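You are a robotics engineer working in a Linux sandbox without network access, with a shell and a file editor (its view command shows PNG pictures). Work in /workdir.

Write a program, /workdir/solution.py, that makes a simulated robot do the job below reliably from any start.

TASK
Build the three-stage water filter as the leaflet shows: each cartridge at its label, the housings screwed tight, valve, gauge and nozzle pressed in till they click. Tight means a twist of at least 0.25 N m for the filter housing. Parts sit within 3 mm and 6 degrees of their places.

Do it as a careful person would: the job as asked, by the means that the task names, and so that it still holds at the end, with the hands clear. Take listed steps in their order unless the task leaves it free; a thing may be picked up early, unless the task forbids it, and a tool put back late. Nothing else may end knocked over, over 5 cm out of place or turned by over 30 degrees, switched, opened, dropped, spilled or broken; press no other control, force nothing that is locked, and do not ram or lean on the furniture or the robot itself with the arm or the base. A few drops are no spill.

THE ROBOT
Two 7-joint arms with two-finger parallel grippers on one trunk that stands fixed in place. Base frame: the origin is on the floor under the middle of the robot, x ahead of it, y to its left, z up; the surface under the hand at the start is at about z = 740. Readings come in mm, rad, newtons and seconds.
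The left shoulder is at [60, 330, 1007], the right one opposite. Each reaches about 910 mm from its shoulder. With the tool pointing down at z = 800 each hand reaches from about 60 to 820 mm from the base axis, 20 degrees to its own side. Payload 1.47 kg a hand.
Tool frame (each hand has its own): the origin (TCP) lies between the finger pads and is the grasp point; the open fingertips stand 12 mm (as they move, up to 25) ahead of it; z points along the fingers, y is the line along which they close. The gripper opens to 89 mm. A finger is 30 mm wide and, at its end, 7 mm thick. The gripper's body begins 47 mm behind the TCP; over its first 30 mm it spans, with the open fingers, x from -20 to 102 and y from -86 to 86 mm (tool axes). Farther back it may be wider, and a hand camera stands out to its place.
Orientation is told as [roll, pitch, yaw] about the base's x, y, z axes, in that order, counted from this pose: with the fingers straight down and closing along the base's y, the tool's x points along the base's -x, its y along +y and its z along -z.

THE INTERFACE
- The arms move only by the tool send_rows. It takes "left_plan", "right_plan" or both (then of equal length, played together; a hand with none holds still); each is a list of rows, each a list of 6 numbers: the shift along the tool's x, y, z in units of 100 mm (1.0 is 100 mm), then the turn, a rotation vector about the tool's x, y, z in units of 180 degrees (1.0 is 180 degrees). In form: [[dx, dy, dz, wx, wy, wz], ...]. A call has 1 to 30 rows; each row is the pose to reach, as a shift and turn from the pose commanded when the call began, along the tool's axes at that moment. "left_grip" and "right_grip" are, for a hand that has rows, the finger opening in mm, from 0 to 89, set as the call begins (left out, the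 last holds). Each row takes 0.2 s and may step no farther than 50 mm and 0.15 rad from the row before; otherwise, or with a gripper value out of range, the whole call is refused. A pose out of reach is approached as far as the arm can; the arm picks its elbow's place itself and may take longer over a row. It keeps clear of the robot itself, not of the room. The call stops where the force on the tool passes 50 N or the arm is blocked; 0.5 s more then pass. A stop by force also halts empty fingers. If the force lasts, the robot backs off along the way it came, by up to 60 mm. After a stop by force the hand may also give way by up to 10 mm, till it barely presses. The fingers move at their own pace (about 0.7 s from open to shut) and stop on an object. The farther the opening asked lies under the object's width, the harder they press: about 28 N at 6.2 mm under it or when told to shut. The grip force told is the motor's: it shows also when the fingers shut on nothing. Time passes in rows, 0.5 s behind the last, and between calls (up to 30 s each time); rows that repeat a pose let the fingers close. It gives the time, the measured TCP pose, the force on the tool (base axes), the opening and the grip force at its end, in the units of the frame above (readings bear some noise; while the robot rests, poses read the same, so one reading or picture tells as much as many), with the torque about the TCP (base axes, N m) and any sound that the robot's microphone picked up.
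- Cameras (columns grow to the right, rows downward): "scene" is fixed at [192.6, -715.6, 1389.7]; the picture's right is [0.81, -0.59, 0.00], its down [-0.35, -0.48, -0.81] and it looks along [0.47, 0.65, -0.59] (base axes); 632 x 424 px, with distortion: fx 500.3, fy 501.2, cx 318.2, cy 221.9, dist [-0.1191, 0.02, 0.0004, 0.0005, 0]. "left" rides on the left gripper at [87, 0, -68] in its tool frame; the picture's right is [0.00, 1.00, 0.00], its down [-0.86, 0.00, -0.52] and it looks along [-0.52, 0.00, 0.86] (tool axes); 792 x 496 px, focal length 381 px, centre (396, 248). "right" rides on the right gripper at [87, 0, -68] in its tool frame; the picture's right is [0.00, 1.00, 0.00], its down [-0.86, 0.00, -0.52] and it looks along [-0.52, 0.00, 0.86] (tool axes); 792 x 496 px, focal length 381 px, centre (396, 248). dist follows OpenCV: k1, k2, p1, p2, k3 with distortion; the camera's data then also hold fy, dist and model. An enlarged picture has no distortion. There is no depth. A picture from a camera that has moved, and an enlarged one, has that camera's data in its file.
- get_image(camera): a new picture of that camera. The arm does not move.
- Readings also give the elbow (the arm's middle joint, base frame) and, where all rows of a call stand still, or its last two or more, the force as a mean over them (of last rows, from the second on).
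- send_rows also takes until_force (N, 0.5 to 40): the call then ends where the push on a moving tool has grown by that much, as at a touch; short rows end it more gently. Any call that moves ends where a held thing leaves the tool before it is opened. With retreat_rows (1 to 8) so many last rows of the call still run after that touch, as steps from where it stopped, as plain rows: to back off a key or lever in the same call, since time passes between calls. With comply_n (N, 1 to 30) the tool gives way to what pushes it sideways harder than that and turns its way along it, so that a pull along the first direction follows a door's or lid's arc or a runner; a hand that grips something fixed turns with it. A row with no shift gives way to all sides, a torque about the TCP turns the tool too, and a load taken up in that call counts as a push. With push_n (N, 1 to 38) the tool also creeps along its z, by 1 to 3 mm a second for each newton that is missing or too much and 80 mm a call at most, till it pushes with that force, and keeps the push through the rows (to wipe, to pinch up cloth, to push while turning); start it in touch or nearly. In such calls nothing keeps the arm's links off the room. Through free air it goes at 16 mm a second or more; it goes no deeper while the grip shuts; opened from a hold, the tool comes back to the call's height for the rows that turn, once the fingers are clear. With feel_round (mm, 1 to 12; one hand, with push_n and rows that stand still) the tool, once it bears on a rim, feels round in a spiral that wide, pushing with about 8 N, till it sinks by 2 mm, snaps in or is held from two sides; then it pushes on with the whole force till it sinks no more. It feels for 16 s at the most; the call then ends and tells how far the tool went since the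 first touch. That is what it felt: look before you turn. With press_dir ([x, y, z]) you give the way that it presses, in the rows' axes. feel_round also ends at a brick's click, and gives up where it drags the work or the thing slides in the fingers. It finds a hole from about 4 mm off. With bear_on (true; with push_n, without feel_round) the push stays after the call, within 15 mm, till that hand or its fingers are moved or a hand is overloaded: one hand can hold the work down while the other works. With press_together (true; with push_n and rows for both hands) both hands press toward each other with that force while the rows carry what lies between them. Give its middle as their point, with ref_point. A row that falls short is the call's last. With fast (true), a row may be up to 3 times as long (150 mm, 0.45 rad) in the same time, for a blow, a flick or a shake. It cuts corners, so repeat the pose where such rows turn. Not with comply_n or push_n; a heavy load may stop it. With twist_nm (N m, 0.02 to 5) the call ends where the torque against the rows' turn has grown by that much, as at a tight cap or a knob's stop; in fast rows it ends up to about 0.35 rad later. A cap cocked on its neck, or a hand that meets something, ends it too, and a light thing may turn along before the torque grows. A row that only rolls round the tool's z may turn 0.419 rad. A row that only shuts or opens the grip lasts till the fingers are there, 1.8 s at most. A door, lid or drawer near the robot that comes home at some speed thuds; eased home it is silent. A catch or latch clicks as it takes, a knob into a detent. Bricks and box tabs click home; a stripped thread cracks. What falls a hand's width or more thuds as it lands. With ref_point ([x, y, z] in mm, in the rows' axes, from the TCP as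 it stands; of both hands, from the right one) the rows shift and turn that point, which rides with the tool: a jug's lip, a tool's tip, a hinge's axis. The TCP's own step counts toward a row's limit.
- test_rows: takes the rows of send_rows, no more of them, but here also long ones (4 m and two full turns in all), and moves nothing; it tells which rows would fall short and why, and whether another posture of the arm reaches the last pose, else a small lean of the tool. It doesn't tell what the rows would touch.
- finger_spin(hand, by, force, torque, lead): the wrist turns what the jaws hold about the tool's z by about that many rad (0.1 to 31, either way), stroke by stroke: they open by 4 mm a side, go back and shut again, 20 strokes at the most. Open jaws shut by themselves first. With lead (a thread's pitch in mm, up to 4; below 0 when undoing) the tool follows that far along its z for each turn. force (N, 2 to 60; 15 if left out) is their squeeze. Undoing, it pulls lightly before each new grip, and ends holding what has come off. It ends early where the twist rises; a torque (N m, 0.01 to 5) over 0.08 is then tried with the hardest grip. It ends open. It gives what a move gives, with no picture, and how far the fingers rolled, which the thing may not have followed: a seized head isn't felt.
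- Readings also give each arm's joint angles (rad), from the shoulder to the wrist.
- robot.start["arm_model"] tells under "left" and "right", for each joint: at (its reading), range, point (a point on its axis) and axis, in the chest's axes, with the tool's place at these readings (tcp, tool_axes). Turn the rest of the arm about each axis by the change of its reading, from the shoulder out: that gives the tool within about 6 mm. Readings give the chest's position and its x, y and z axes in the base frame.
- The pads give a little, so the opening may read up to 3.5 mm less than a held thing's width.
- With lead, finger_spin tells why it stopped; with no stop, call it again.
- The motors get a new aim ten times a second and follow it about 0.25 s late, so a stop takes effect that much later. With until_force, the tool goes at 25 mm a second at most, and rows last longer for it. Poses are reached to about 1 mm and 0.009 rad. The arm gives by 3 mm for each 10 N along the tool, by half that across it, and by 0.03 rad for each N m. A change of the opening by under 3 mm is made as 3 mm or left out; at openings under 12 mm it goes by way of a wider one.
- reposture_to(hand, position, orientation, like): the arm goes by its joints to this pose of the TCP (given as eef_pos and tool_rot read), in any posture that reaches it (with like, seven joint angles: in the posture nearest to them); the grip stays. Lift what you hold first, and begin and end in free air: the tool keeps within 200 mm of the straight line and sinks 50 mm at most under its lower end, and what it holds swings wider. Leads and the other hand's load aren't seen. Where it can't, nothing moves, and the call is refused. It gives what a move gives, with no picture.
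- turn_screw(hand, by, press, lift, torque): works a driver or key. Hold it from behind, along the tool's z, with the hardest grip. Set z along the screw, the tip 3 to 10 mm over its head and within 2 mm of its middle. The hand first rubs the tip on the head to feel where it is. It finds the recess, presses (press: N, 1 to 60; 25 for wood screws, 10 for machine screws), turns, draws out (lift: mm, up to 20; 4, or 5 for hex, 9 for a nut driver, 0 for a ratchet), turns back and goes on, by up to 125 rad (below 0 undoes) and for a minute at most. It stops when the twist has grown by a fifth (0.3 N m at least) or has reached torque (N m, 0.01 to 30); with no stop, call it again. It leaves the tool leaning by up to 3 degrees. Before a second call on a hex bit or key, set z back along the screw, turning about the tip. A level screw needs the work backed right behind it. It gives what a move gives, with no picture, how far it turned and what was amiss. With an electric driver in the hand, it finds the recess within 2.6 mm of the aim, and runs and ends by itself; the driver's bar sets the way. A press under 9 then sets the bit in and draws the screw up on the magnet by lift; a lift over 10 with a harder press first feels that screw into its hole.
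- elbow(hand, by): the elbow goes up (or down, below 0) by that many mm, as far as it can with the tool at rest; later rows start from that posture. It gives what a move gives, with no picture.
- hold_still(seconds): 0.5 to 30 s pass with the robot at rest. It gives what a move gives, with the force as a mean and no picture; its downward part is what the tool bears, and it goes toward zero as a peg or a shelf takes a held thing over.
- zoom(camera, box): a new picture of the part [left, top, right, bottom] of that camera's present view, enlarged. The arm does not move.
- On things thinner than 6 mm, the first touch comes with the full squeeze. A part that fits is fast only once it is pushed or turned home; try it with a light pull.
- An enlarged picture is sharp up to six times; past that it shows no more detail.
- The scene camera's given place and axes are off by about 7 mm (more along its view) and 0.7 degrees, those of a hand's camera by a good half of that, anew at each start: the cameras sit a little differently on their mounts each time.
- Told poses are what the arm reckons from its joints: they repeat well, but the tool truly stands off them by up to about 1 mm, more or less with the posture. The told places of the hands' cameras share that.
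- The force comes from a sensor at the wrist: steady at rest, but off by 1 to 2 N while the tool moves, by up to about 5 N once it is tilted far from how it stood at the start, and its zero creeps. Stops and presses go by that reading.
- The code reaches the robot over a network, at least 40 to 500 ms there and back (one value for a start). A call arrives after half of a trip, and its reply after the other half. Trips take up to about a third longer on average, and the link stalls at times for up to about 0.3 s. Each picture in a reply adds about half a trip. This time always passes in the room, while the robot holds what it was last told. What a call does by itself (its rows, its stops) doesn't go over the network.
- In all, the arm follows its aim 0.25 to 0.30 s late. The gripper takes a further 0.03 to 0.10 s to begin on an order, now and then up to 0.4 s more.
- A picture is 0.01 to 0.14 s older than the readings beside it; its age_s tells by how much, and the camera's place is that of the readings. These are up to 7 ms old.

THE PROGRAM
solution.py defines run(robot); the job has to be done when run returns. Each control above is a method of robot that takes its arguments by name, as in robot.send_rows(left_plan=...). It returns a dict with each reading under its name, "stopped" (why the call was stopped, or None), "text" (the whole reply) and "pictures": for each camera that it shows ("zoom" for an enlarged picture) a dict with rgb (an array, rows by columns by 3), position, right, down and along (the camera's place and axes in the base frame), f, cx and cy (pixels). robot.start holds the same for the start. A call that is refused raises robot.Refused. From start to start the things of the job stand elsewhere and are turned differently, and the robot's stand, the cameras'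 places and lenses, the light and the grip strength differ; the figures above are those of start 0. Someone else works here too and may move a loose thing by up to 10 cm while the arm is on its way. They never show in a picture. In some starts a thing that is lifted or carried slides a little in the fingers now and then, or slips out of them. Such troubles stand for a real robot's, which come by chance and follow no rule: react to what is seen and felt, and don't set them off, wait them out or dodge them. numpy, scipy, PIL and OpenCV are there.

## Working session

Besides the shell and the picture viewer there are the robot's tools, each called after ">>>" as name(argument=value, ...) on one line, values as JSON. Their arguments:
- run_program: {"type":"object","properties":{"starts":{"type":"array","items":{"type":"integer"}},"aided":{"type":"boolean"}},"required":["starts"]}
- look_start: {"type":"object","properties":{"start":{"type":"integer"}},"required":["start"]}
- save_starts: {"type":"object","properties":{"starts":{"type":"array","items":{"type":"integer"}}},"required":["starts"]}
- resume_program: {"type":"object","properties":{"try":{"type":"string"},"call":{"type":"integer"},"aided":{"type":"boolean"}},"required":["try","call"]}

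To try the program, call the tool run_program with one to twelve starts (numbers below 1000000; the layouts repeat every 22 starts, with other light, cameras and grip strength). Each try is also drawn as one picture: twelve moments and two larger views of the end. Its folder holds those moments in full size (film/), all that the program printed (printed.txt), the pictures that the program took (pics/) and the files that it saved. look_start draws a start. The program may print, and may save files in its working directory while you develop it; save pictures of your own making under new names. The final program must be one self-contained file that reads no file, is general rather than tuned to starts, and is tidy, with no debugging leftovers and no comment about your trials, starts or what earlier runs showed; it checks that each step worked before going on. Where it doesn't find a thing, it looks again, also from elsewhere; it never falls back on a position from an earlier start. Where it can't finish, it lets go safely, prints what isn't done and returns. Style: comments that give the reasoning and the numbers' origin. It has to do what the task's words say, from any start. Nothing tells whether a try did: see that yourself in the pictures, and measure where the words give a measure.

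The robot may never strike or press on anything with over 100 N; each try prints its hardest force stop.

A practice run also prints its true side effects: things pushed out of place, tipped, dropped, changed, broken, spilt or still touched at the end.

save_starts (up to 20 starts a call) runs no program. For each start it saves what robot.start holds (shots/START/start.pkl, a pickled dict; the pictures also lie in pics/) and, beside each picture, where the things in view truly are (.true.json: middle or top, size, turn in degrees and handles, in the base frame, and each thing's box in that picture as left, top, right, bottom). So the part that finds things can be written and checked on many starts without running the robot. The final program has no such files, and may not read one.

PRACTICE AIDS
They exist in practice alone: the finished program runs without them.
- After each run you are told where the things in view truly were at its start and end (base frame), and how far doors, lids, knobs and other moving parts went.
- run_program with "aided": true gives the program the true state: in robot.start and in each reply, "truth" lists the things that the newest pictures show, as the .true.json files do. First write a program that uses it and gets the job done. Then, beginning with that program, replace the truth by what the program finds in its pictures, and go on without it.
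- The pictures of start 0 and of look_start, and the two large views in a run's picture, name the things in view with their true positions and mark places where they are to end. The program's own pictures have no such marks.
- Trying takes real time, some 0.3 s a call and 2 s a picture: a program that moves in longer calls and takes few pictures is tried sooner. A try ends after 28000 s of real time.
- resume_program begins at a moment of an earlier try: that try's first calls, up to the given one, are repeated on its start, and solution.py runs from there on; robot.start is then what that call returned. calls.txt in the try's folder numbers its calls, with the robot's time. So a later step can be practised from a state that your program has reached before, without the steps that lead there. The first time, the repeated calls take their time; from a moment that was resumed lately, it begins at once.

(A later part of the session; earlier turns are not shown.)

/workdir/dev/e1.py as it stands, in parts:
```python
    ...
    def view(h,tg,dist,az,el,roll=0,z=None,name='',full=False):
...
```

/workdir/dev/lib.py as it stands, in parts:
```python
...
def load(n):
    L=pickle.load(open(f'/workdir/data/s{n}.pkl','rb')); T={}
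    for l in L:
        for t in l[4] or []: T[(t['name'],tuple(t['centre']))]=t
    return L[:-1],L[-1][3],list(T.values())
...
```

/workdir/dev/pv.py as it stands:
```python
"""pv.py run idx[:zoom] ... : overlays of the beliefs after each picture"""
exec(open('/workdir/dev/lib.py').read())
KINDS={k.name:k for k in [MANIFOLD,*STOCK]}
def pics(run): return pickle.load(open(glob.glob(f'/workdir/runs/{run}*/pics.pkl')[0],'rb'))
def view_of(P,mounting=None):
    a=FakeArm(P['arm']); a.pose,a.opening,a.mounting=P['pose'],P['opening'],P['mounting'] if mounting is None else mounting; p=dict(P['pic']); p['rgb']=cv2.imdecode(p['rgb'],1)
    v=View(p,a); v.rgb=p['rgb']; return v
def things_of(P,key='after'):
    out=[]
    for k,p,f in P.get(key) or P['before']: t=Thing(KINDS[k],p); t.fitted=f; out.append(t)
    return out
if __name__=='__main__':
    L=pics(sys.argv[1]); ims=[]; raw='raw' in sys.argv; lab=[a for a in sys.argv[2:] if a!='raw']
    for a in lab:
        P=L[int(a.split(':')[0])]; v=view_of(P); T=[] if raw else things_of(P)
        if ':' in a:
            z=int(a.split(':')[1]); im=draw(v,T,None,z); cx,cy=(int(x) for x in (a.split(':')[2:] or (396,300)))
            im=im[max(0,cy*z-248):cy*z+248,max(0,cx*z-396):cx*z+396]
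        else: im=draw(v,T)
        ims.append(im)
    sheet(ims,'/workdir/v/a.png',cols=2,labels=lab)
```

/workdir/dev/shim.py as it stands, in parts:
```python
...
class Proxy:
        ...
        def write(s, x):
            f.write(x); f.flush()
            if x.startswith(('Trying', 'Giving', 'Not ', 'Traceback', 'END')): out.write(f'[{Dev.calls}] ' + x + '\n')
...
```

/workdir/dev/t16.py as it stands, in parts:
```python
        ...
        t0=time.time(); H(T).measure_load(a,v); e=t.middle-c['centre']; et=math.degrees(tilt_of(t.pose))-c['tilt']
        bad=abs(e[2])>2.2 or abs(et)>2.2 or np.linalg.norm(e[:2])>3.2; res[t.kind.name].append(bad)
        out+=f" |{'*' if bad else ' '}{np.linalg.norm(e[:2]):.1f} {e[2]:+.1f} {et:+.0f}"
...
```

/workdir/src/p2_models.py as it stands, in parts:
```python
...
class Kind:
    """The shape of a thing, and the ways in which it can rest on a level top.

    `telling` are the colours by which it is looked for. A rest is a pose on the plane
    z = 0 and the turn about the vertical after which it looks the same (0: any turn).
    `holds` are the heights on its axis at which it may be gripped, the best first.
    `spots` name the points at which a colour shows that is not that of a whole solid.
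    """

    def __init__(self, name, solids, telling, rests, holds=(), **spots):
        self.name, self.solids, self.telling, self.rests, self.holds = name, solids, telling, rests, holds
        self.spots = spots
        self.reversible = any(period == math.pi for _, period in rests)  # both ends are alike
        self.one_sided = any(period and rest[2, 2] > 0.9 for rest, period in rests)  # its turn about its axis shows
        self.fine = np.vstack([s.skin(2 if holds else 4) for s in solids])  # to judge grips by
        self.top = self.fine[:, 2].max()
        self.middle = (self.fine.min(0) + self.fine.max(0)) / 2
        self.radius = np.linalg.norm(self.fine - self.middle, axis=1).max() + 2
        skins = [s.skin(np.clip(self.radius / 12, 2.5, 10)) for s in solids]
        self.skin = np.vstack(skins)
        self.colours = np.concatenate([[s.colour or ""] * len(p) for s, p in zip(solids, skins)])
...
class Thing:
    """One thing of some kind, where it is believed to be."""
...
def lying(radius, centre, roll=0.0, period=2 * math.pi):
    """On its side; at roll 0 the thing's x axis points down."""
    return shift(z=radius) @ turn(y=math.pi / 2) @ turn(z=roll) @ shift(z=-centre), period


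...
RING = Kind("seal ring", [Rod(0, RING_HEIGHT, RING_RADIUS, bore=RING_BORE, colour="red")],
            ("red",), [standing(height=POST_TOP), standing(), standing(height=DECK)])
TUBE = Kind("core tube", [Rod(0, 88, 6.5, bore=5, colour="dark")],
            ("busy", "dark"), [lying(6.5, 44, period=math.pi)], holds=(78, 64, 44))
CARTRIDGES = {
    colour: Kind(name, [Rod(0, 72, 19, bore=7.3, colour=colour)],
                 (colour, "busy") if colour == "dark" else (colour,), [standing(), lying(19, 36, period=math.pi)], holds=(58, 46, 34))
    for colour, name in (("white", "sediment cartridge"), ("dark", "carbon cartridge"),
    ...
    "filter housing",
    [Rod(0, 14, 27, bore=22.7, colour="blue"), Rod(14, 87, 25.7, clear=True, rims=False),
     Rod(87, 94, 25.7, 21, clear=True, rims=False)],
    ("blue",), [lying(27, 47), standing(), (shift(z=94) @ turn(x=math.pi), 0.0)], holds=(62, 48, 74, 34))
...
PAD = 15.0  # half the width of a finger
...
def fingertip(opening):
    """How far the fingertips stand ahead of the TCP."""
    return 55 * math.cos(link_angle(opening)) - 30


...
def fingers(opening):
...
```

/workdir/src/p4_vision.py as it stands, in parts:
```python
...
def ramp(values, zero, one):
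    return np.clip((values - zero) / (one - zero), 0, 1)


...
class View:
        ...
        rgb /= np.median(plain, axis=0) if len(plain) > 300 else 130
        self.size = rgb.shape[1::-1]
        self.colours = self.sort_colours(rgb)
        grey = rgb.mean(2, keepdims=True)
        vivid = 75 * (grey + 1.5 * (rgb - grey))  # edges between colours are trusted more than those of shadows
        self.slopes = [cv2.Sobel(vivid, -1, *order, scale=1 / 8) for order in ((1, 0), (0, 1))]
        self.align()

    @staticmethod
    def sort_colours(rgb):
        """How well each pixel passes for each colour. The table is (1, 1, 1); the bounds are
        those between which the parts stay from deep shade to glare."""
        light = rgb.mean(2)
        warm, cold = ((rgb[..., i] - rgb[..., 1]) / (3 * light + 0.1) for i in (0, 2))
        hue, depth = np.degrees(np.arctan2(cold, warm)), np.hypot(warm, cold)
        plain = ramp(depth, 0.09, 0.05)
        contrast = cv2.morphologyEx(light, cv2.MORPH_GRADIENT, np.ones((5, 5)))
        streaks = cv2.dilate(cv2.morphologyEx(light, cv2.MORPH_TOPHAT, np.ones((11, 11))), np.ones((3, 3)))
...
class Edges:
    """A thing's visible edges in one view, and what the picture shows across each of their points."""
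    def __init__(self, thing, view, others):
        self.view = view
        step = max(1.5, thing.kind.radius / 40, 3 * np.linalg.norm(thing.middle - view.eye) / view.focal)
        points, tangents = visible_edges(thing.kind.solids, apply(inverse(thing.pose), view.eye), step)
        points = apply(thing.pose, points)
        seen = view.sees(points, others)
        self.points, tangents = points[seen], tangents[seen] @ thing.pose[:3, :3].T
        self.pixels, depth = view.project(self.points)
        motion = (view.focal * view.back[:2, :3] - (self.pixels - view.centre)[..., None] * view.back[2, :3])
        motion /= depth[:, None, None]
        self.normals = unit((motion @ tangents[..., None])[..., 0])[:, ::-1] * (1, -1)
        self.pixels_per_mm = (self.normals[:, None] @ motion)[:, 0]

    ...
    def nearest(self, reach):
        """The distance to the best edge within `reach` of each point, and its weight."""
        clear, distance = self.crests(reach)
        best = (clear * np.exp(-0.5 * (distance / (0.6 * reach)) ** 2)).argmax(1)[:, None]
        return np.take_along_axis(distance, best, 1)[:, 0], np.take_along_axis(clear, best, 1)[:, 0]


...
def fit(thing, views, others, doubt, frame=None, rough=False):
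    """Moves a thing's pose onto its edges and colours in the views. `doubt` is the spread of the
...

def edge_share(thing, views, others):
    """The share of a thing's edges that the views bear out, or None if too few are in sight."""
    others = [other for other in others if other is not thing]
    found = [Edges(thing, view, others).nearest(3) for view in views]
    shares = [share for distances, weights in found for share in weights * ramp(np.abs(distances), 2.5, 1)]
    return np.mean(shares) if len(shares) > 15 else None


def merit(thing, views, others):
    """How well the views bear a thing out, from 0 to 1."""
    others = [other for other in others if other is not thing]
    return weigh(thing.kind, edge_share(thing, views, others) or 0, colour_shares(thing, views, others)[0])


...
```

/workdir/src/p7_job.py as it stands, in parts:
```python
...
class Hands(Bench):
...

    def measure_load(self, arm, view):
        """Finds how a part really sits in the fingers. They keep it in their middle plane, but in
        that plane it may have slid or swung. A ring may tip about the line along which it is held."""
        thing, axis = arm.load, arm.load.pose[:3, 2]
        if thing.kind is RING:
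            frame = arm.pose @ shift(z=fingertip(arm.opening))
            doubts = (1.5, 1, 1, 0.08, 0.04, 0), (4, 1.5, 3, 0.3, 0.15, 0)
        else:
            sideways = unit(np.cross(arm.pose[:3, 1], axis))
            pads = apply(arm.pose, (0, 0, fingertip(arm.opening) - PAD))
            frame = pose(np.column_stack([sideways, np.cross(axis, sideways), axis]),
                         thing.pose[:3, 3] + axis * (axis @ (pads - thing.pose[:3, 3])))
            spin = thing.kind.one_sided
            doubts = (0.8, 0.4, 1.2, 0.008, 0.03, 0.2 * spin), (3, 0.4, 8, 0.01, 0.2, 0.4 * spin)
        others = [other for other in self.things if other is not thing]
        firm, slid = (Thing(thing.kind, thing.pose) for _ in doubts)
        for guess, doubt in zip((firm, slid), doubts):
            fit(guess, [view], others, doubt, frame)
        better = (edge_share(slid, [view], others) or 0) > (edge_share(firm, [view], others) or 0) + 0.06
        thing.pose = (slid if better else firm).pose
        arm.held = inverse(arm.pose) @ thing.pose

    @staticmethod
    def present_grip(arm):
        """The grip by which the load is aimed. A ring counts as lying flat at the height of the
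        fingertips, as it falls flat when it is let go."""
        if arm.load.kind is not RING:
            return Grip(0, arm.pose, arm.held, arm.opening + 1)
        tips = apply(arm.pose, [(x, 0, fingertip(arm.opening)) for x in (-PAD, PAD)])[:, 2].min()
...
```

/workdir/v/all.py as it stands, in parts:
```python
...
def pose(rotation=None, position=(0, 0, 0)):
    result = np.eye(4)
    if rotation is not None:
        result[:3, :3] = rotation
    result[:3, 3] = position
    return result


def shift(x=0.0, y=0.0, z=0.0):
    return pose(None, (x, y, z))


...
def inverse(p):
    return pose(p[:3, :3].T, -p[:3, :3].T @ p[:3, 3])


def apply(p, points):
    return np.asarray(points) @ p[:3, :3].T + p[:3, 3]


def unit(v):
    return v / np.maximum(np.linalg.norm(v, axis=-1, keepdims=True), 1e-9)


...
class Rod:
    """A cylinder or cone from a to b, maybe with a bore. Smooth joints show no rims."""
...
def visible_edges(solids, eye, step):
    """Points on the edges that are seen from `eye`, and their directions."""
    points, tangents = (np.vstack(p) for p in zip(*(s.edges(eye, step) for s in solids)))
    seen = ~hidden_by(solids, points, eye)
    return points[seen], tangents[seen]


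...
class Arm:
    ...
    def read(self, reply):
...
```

View /workdir/v/a.png

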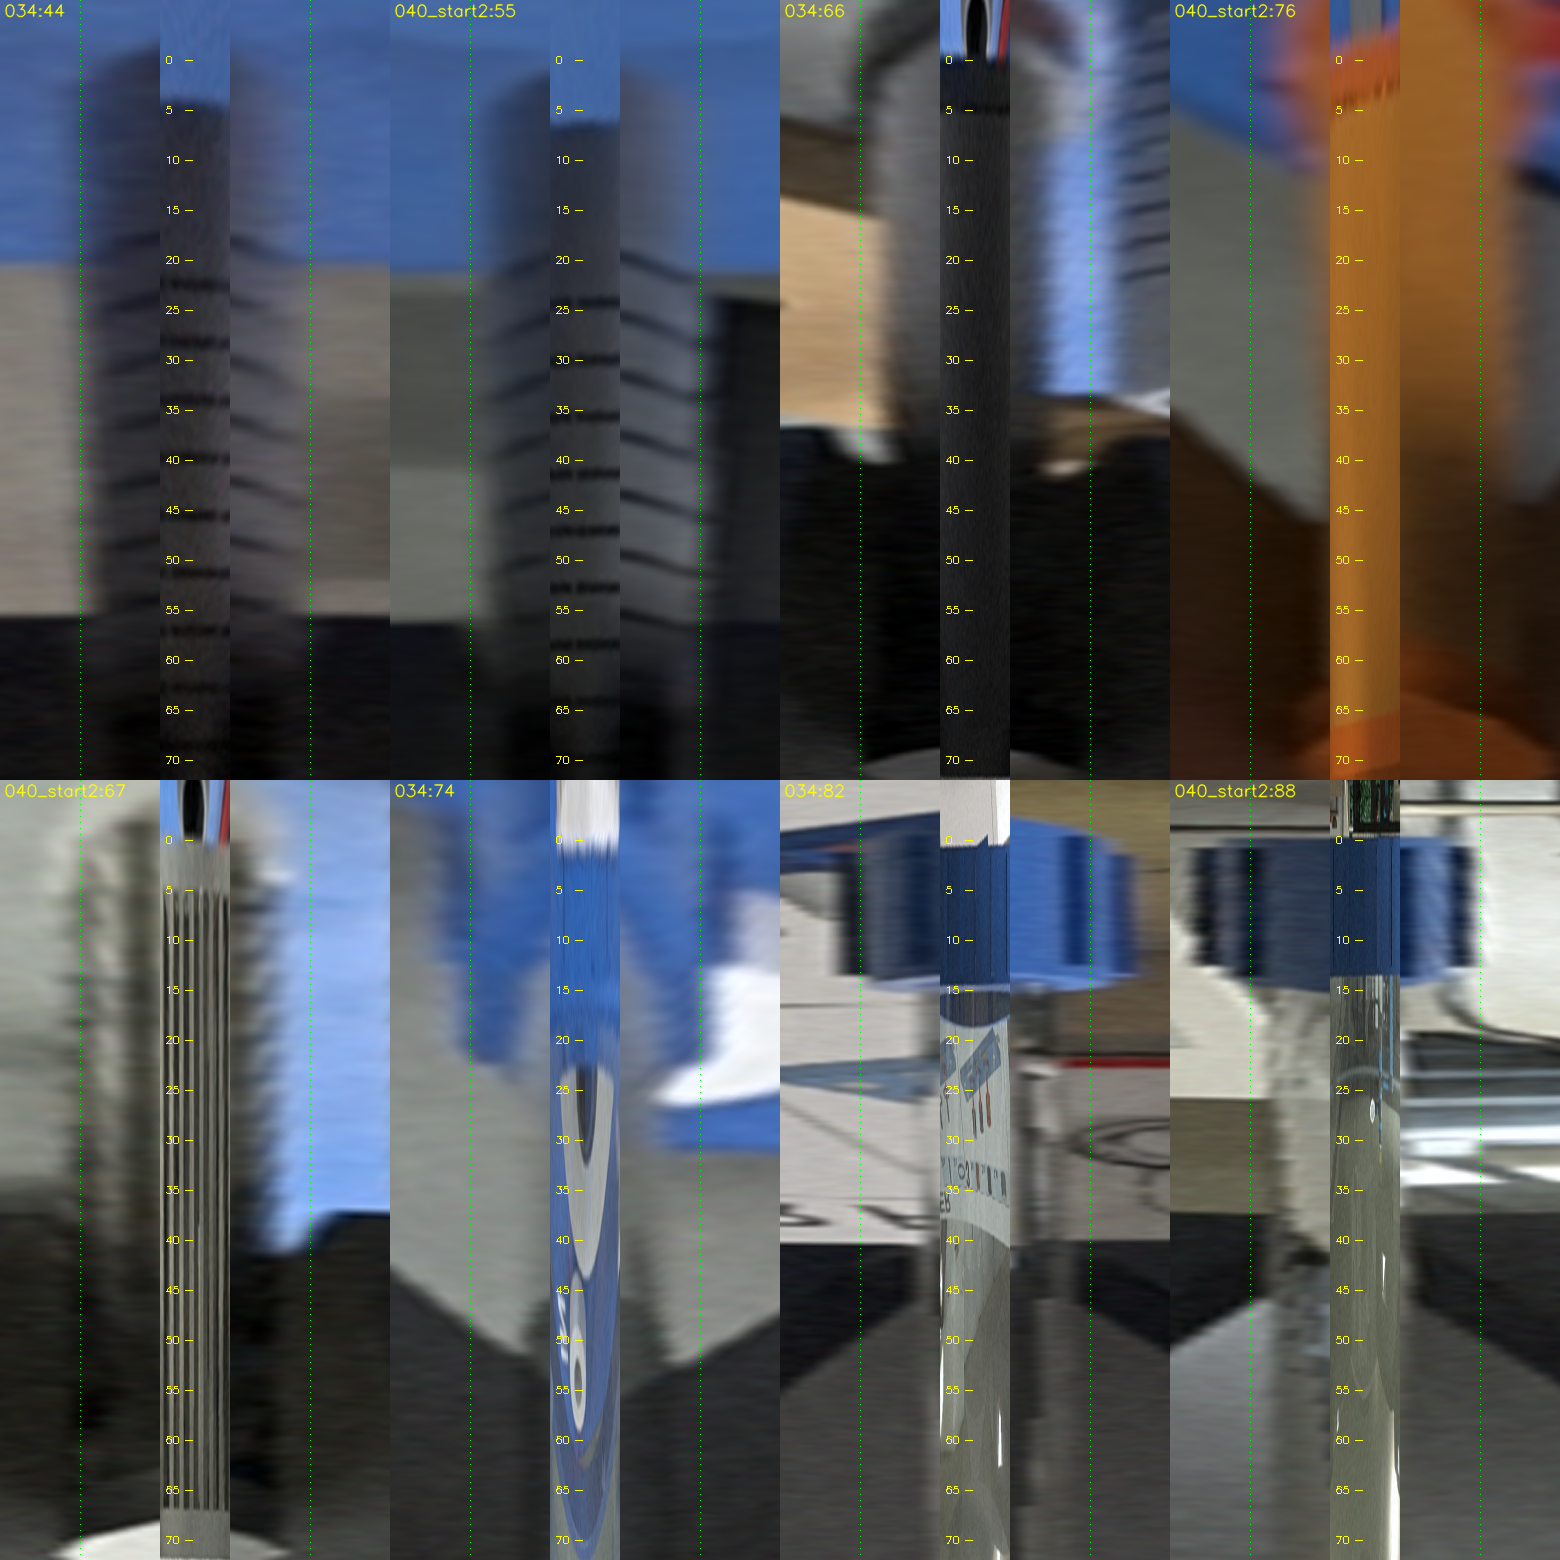

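```bash
cd /workdir && python3 - <<'EOF'
p='src/p2_models.py'; s=open(p).read()
s=s.replace('''    `spots` name the points at which a colour shows that is not that of a whole solid.
    """

    def __init__(self, name, solids, telling, rests, holds=(), **spots):
        self.name, self.solids, self.telling, self.rests, self.holds = name, solids, telling, rests, holds
        self.spots = spots
''','''    `details` are solids whose edges show only from near by.
    `spots` name the points at which a colour shows that is not that of a whole solid.
    """

    def __init__(self, name, solids, telling, rests, holds=(), details=(), **spots):
        self.name, self.solids, self.telling, self.rests, self.holds = name, solids, telling, rests, holds
        self.details, self.spots = list(details), spots
''')
s=s.replace('''            ("busy", "dark"), [lying(6.5, 44, period=math.pi)], holds=(78, 64, 44))''','''            ("busy", "dark"), [lying(6.5, 44, period=math.pi)], holds=(78, 64, 44),
            details=[Rod(z - 0.5, z + 0.5, 6.5) for z in range(18, 73, 6)])  # its slots''')
s=s.replace('''Kind(name, [Rod(0, 72, 19, bore=7.3, colour=colour)],
''','''Kind(name, [Rod(low, high, radius, bore=7.3, colour=colour, rims=radius == 19)
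                        for low, high, radius in ((0, 5, 19), (5, 67, 18.5), (67, 72, 19))],
''')
s=s.replace("Rod(14, 87, 25.7, clear=True, rims=False),\n     Rod(87, 94, 25.7, 21,","Rod(14, 87, 25.9, clear=True, rims=False),\n     Rod(87, 94, 25.9, 21,")
open(p,'w').write(s)

p='src/p4_vision.py'; s=open(p).read()
s=s.replace('''        step = max(1.5, thing.kind.radius / 40, 3 * np.linalg.norm(thing.middle - view.eye) / view.focal)
        points, tangents = visible_edges(thing.kind.solids, apply(inverse(thing.pose), view.eye), step)
''','''        pixel = np.linalg.norm(thing.middle - view.eye) / view.focal
        step = max(1.5, thing.kind.radius / 40, 3 * pixel)
        points, tangents = visible_edges(thing.kind.solids + thing.kind.details * bool(pixel < 0.4),
                                         apply(inverse(thing.pose), view.eye), step)
''')
s=s.replace('''def edge_share(thing, views, others):
    """The share of a thing's edges that the views bear out, or None if too few are in sight."""
    others = [other for other in others if other is not thing]
    found = [Edges(thing, view, others).nearest(3) for view in views]
    shares = [share for distances, weights in found for share in weights * ramp(np.abs(distances), 2.5, 1)]
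    return np.mean(shares) if len(shares) > 15 else None
''','''def support(thing, views, others):
    """For each point on a thing's edges that is in sight, how well the views bear it out (0 to 1)."""
    others = [other for other in others if other is not thing]
    found = [Edges(thing, view, others).nearest(3) for view in views]
    return np.array([share for distances, weights in found for share in weights * ramp(np.abs(distances), 2.5, 1)])


def edge_share(thing, views, others):
    shares = support(thing, views, others)
    return shares.mean() if len(shares) > 15 else 0.0
''')
s=s.replace("edge_share(thing, views, others) or 0, colour_shares","edge_share(thing, views, others), colour_shares")
open(p,'w').write(s)

p='src/p7_job.py'; s=open(p).read()
a=s.index('    def measure_load'); b=s.index('    @staticmethod\n    def present_grip')
s=s[:a]+'''    def measure_load(self, arm, view):
        """Finds how a part really sits in the fingers. They keep it in their middle plane, but in
        that plane it may have slid or swung. A ring may tip about the line along which it is held.
        Each guess is a slide, a doubt, and a handicap for how unlikely it is."""
        thing, axis = arm.load, arm.load.pose[:3, 2]
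        if thing.kind is RING:
            frame = arm.pose @ shift(z=fingertip(arm.opening))
            guesses = [(0, (1.5, 1, 1, 0.08, 0.04, 0), 0), (0, (4, 1.5, 3, 0.3, 0.15, 0), 0.06)]
        else:
            sideways = unit(np.cross(arm.pose[:3, 1], axis))
            pads = apply(arm.pose, (0, 0, fingertip(arm.opening) - PAD))
            frame = pose(np.column_stack([sideways, np.cross(axis, sideways), axis]),
                         thing.pose[:3, 3] + axis * (axis @ (pads - thing.pose[:3, 3])))
            spin = thing.kind.one_sided
            firm, loose = (0.8, 0.4, 1.2, 0.008, 0.03, 0.2 * spin), (2.5, 0.4, 2.5, 0.008, 0.1, 0.3 * spin)
            guesses = [(slide, firm, 0.03 * bool(slide)) for slide in range(-18, 7, 3)]
            guesses += [(slide, loose, 0.07) for slide in range(-15, 6, 5)]
        others = [other for other in self.things if other is not thing]
        usual, tried = len(support(thing, [view], others)), []
        for slide, doubt, handicap in guesses:
            guess = Thing(thing.kind, shift(*slide * axis) @ thing.pose)
            fit(guess, [view], others, doubt, frame)
            # Summed, not averaged: a guess that explains more of the part's length is the better one.
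            tried.append(((support(guess, [view], others) - 0.3).sum() - handicap * usual, guess.pose))
        thing.pose = max(tried, key=lambda entry: entry[0])[1]
        arm.held = inverse(arm.pose) @ thing.pose

'''+s[b:]
open(p,'w').write(s)
EOF
sed -i 's/bad=abs(e\[2\])>2.2 or abs(et)>2.2 or/bad=abs(e[2])>2.5 or abs(et)>2.6 or/' dev/t16.py
(OMP_NUM_THREADS=1 python3 dev/t16.py 034 038 > v/o2.txt &) ; time OMP_NUM_THREADS=1 python3 dev/t16.py 040_start1 040_start2; sleep 25; cat v/o2.txt
```

```text
040_start1:112 core tube true tilt 0 belief err [-0.38 -1.19 -0.49] |*1.5 +2.3 +3 |*0.7 +3.3 +2 |*1.7 +2.2 +3 |*2.4 +1.9 +3 |*1.4 +2.3 +8
040_start1:113 core tube true tilt 2 belief err [ 1.12  0.72 10.01] | 2.9 +1.7 +1 | 2.7 +1.8 +1 | 2.9 +1.7 +1 |*3.0 -4.4 -1 |*2.7 +2.1 +4
040_start2:55 core tube true tilt 0 belief err [-2.73 -0.57 -0.5 ] |*1.7 +2.7 +2 |*1.9 +3.0 +2 |*1.9 +3.0 +2 |*2.5 +4.7 +0 |*1.8 -8.2 +8
040_start2:56 core tube true tilt 2 belief err [-0.64 -0.18  0.67] |*0.4 -17.0 -2 |*0.7 -11.8 -1 | 0.8 +0.1 -1 | 0.4 +1.3 -1 |*3.2 -10.5 +5
040_start2:59 core tube true tilt 0 belief err [ 1.52 -1.18 -0.11] | 0.8 +1.7 +1 |*1.6 +2.8 +1 | 0.9 +2.0 +1 |*0.9 -4.1 +0 |*0.4 -4.4 +5
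040_start2:60 core tube true tilt 2 belief err [-0.01 -0.85  0.49] | 0.2 +1.6 -2 | 1.0 +2.4 -2 | 0.3 +1.7 -2 |*0.9 -4.4 +0 | 0.1 +1.4 -2
040_start2:63 core tube true tilt 0 belief err [-0.29 -0.28  0.9 ] | 1.2 -0.1 +0 | 1.2 +0.0 +0 | 1.2 +0.0 +0 |*0.5 +7.5 +2 |*3.9 -11.7 +7
040_start2:64 core tube true tilt 1 belief err [0.79 0.7  4.89] | 1.8 -0.2 -1 |*0.5 -4.6 +0 |*0.5 -4.6 +0 |*0.6 -4.0 +0 | 0.9 +1.1 +2
040_start2:67 sediment  true tilt 0 belief err [0.75 0.31 0.01] | 1.2 +0.1 +0 | 1.2 +0.0 +0 | 1.2 +0.0 +0 | 1.2 +0.0 +0 | 1.2 +0.1 +0
040_start2:68 sediment  true tilt 0 belief err [1.09 0.76 1.16] | 1.1 +0.8 +0 | 1.1 +0.9 +0 | 1.1 +0.8 +0 | 1.1 +0.8 +0 | 1.1 +0.9 +0
040_start2:71 carbon ca true tilt 0 belief err [-0.44  0.12 -0.24] |*2.8 -1.7 +4 |*2.8 -1.7 +4 |*2.8 -1.7 +4 |*2.8 -1.7 +4 | 0.8 +0.2 +0
040_start2:72 carbon ca true tilt 0 belief err [ 1.22 -1.27  1.93] | 1.3 -0.2 +1 | 1.3 -0.2 +1 | 1.3 -0.2 +1 |*3.8 +3.3 +5 | 1.2 -0.2 +1
040_start2:73 carbon ca true tilt 4 belief err [-0.46  3.16 -3.  ] |*2.8 -1.5 -4 |*2.8 -1.5 -4 |*2.8 -1.5 -4 | 2.0 -0.4 +1 | 1.1 +0.1 +0
040_start2:76 resin car true tilt 0 belief err [-0.36  0.44  0.02] | 0.8 -0.4 +0 | 0.8 -0.5 +1 | 0.8 -0.5 +1 | 0.7 -0.5 +1 | 0.8 -0.3 +0
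040_start2:77 resin car true tilt 0 belief err [ 0.23 -0.02 -1.2 ] | 0.1 -0.5 +0 | 0.2 -0.3 +0 | 0.2 -0.6 +0 | 0.2 -0.6 +0 | 0.2 -0.6 +0
040_start2:80 filter ho true tilt 0 belief err [0.01 1.48 0.05] | 1.4 +0.5 +1 | 1.8 +1.4 +0 | 1.8 +1.4 +0 | 1.5 +1.0 +0 | 1.7 +0.6 +1
040_start2:81 filter ho true tilt 0 belief err [0.04 1.92 0.9 ] | 1.8 +1.0 +0 | 2.1 +1.6 +0 |*2.6 +2.8 +1 | 2.3 +2.4 +1 | 2.0 +1.0 +0
040_start2:84 filter ho true tilt 1 belief err [ 0.36 -0.73 -1.32] | 1.6 +0.1 -1 | 2.0 +0.5 -1 | 2.0 +0.5 -1 | 2.0 +0.8 -1 | 1.8 +0.1 -0
040_start2:85 filter ho true tilt 1 belief err [ 1.54 -1.77  0.58] | 2.7 +0.8 -1 | 3.0 +1.1 -1 |*3.2 +1.4 -0 | 2.7 +0.9 -0 | 3.0 +1.1 -1
040_start2:88 filter ho true tilt 0 belief err [ 0.02  0.13 -0.33] | 0.5 -0.6 +0 | 0.9 -0.9 +1 | 0.9 -0.9 +1 | 0.6 -1.0 +1 | 0.9 -0.5 +0
040_start2:89 filter ho true tilt 0 belief err [-0.6   0.52  1.2 ] | 0.9 +0.0 +0 | 0.9 +0.0 +0 | 0.9 +0.0 +0 | 0.8 +0.0 +0 | 0.9 +0.0 +0
040_start2:92 inlet val true tilt 0 belief err [ 0.7  -0.34  0.58] | 0.9 +0.3 +1 | 0.9 +0.3 +1 | 0.9 +0.3 +1 | 0.9 +0.2 +0 | 0.9 +0.4 +1
040_start2:93 inlet val true tilt 1 belief err [ 0.88  0.13 -0.65] | 0.9 -0.5 -0 | 0.9 -0.4 -0 | 0.9 -0.4 -0 | 0.8 -0.6 +2 | 0.8 -0.5 -0
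040_start2:94 inlet val true tilt 0 belief err [ 1.21 -0.02  0.3 ] | 1.0 +0.5 +1 | 1.0 +0.5 +1 | 1.0 +0.5 +1 | 1.0 +0.5 +2 | 1.1 +0.5 +2
{'core tube': '24/40', 'sediment cartridge': '0/10', 'carbon cartridge': '8/15', 'resin cartridge': '0/10', 'filter housing': '2/30', 'inlet valve': '0/15'}
034:40 core tube true tilt 0 belief err [-0.55  0.5  -0.61] | 0.6 +0.2 +0 | 0.9 +0.0 +0 | 0.9 +0.0 +0 | 0.7 +0.2 +1 |*4.6 -12.9 +7
034:41 core tube true tilt 1 belief err [ 0.65  1.11 -0.92] | 2.3 +0.5 -0 | 1.1 +1.7 -0 |*4.1 -1.5 +1 |*4.0 -1.5 +1 |*4.5 -4.7 +6
034:44 core tube true tilt 0 belief err [-1.92  0.11  0.4 ] | 0.5 +1.6 +1 |*1.4 +3.1 +1 | 1.6 -0.3 +1 |*0.5 -9.7 +0 |*3.2 -10.4 +8
034:45 core tube true tilt 2 belief err [-1.56  0.04  0.19] |*0.2 -10.5 -1 |*0.4 -9.9 -1 | 0.5 +0.4 -0 |*0.9 -9.9 -1 |*3.2 -10.3 +6
034:48 core tube true tilt 0 belief err [ 1.07 -0.57 -0.41] | 0.6 +1.3 +0 | 1.3 +2.3 +1 | 1.1 -0.5 +1 | 0.6 +1.3 +0 |*3.5 -11.3 +8
034:49 core tube true tilt 2 belief err [ 0.05  0.3  -0.73] | 0.5 +0.8 -1 | 0.5 +1.3 -1 | 0.5 +1.3 -1 |*0.7 -4.7 +0 |*4.3 -13.8 +5
034:52 sediment  true tilt 3 belief err [-0.04  0.14 -0.17] | 0.8 +0.3 +0 | 0.7 +0.4 +0 | 0.9 +0.3 +0 | 0.8 +0.3 +0 | 0.8 +0.4 +0
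034:53 sediment  true tilt 0 belief err [0.95 0.9  1.44] | 0.6 -0.0 +0 | 0.6 -0.1 +0 | 0.6 -0.1 +0 | 0.7 -0.2 +0 | 0.6 +0.0 +0
034:66 carbon ca true tilt 0 belief err [ 0.12 -0.32  0.03] | 0.5 -0.1 +0 | 0.6 -0.2 +0 | 0.6 -0.2 +0 | 0.7 -0.2 +0 | 0.5 -0.1 +0
034:67 carbon ca true tilt 0 belief err [-0.18 -0.03  0.35] | 0.5 +0.6 +1 | 0.4 +0.7 +1 | 0.5 +0.6 +1 | 0.6 +0.5 +1 | 0.6 +0.6 +1
034:70 resin car true tilt 0 belief err [0.73 0.35 0.12] |*3.5 -1.4 +4 | 0.9 +0.2 +0 |*3.5 -1.4 +4 |*3.5 -1.4 +4 |*0.8 -0.4 +3
034:71 resin car true tilt 4 belief err [ 2.06 -2.96 -1.04] |*3.5 -0.8 -4 |*3.4 -0.8 -4 |*3.4 -0.8 -4 |*3.4 -0.8 -4 |*3.4 -0.8 -4
034:74 filter ho true tilt 0 belief err [ 0.36 -0.26 -0.02] | 1.0 +1.1 +0 | 1.0 +2.3 +0 | 1.0 +1.4 +0 | 0.6 +1.4 +0 | 1.7 +1.0 +2
034:75 filter ho true tilt 1 belief err [ 0.08 -0.66  0.63] | 0.7 +0.6 -1 | 0.9 +1.5 -0 | 0.9 +1.5 -0 | 0.3 +1.3 +0 | 0.9 +1.2 -1
034:78 filter ho true tilt 0 belief err [0.12 0.76 1.68] | 0.6 +0.8 +0 | 0.7 +1.0 +0 | 0.8 +1.2 +0 | 0.5 +0.8 +0 | 0.4 +0.3 +1
034:79 filter ho true tilt 0 belief err [-0.12 -0.38 -0.25] | 0.9 +1.0 +0 | 1.1 +1.3 +0 | 1.4 +1.6 +0 | 1.2 +1.4 +0 | 0.9 +0.5 +1
034:82 filter ho true tilt 0 belief err [-0.02 -0.08  0.11] | 0.4 +0.5 +0 | 0.4 +0.5 +0 | 0.4 +0.5 +0 | 0.3 +0.5 +0 | 0.6 +0.4 +0
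034:83 filter ho true tilt 0 belief err [ 0.36  0.76 -0.28] | 0.8 +0.5 +0 | 0.7 +0.5 +0 | 0.7 +0.5 +0 | 0.8 +0.5 +0 | 0.8 +0.5 +0
034:86 inlet val true tilt 2 belief err [2.82 1.98 0.23] | 1.3 -0.0 +0 | 0.3 +0.2 +1 | 0.4 +0.2 +1 | 0.3 +0.2 +1 |*1.4 +0.5 +4
034:87 inlet val true tilt 2 belief err [ 2.34  2.32 -0.47] | 1.1 -0.2 +0 | 1.1 -0.1 +0 |*1.1 +0.3 +3 | 0.5 +0.0 +0 |*1.2 +0.2 +3
034:88 inlet val true tilt 0 belief err [-1.54 -0.81  0.13] | 1.1 +0.5 +0 | 1.1 +0.5 +0 | 1.1 +0.5 +0 |*1.3 +0.5 +3 |*0.2 +0.8 +3
038:1 inlet val true tilt 2 belief err [3.12 3.07 0.22] | 0.7 +0.6 +0 | 0.1 +0.6 +1 | 0.7 +0.6 +0 | 0.6 +0.6 +0 | 0.9 +0.6 +1
038:2 inlet val true tilt 1 belief err [-0.68 -0.31 -0.46] | 1.0 -0.1 -1 | 1.1 -0.1 -1 | 0.3 -0.1 -1 | 0.3 -0.1 +1 | 0.5 +0.3 +2
038:3 inlet val true tilt 2 belief err [-0.31 -0.72  0.17] | 0.4 +0.6 -1 | 0.6 +0.7 -1 | 0.4 +0.6 -1 | 0.5 +0.5 +1 | 0.3 +0.6 -0
038:11 pressure  true tilt 0 belief err [-0.44 -0.3   0.36] | 0.8 -0.3 +1 | 0.9 -0.3 +1 | 0.9 -0.3 +1 | 0.6 -0.3 +1 | 0.9 -0.3 +1
038:12 pressure  true tilt 1 belief err [-0.94  0.12  0.07] | 0.9 -0.5 -1 | 0.9 -0.5 -1 | 0.9 -0.5 -1 | 0.7 -0.5 -1 | 1.6 -0.5 -1
038:13 pressure  true tilt 1 belief err [-0.54  0.09 -1.08] | 0.8 +0.1 -1 | 0.8 +0.1 -1 | 0.8 +0.1 -1 | 1.2 +0.1 -1 | 1.4 +0.1 -1
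038:21 outlet no true tilt 1 belief err [ 0.56 -0.53 -0.76] | 0.5 +0.3 -1 | 0.5 +0.3 -1 | 0.5 +0.3 -1 | 1.4 +0.2 +0 |*1.7 -0.7 +6
038:22 outlet no true tilt 1 belief err [ 0.14  0.44 -0.35] | 0.7 -0.2 -1 | 0.7 -0.3 -0 | 0.7 -0.3 -0 | 1.6 -0.5 +1 | 2.8 -0.3 +2
038:23 outlet no true tilt 3 belief err [ 0.68  0.13 -0.8 ] | 0.5 +0.1 -2 | 1.0 +0.1 -2 | 2.4 -0.4 -1 | 0.8 -0.8 +1 |*3.3 +0.8 +7
{'core tube': '14/30', 'sediment cartridge': '0/10', 'carbon cartridge': '0/10', 'resin cartridge': '9/10', 'filter housing': '0/30', 'inlet valve': '5/30', 'pressure gauge': '0/15', 'outlet nozzle': '2/15'}
real	1m37.244s
user	1m35.977s
sys	0m0.198s
```

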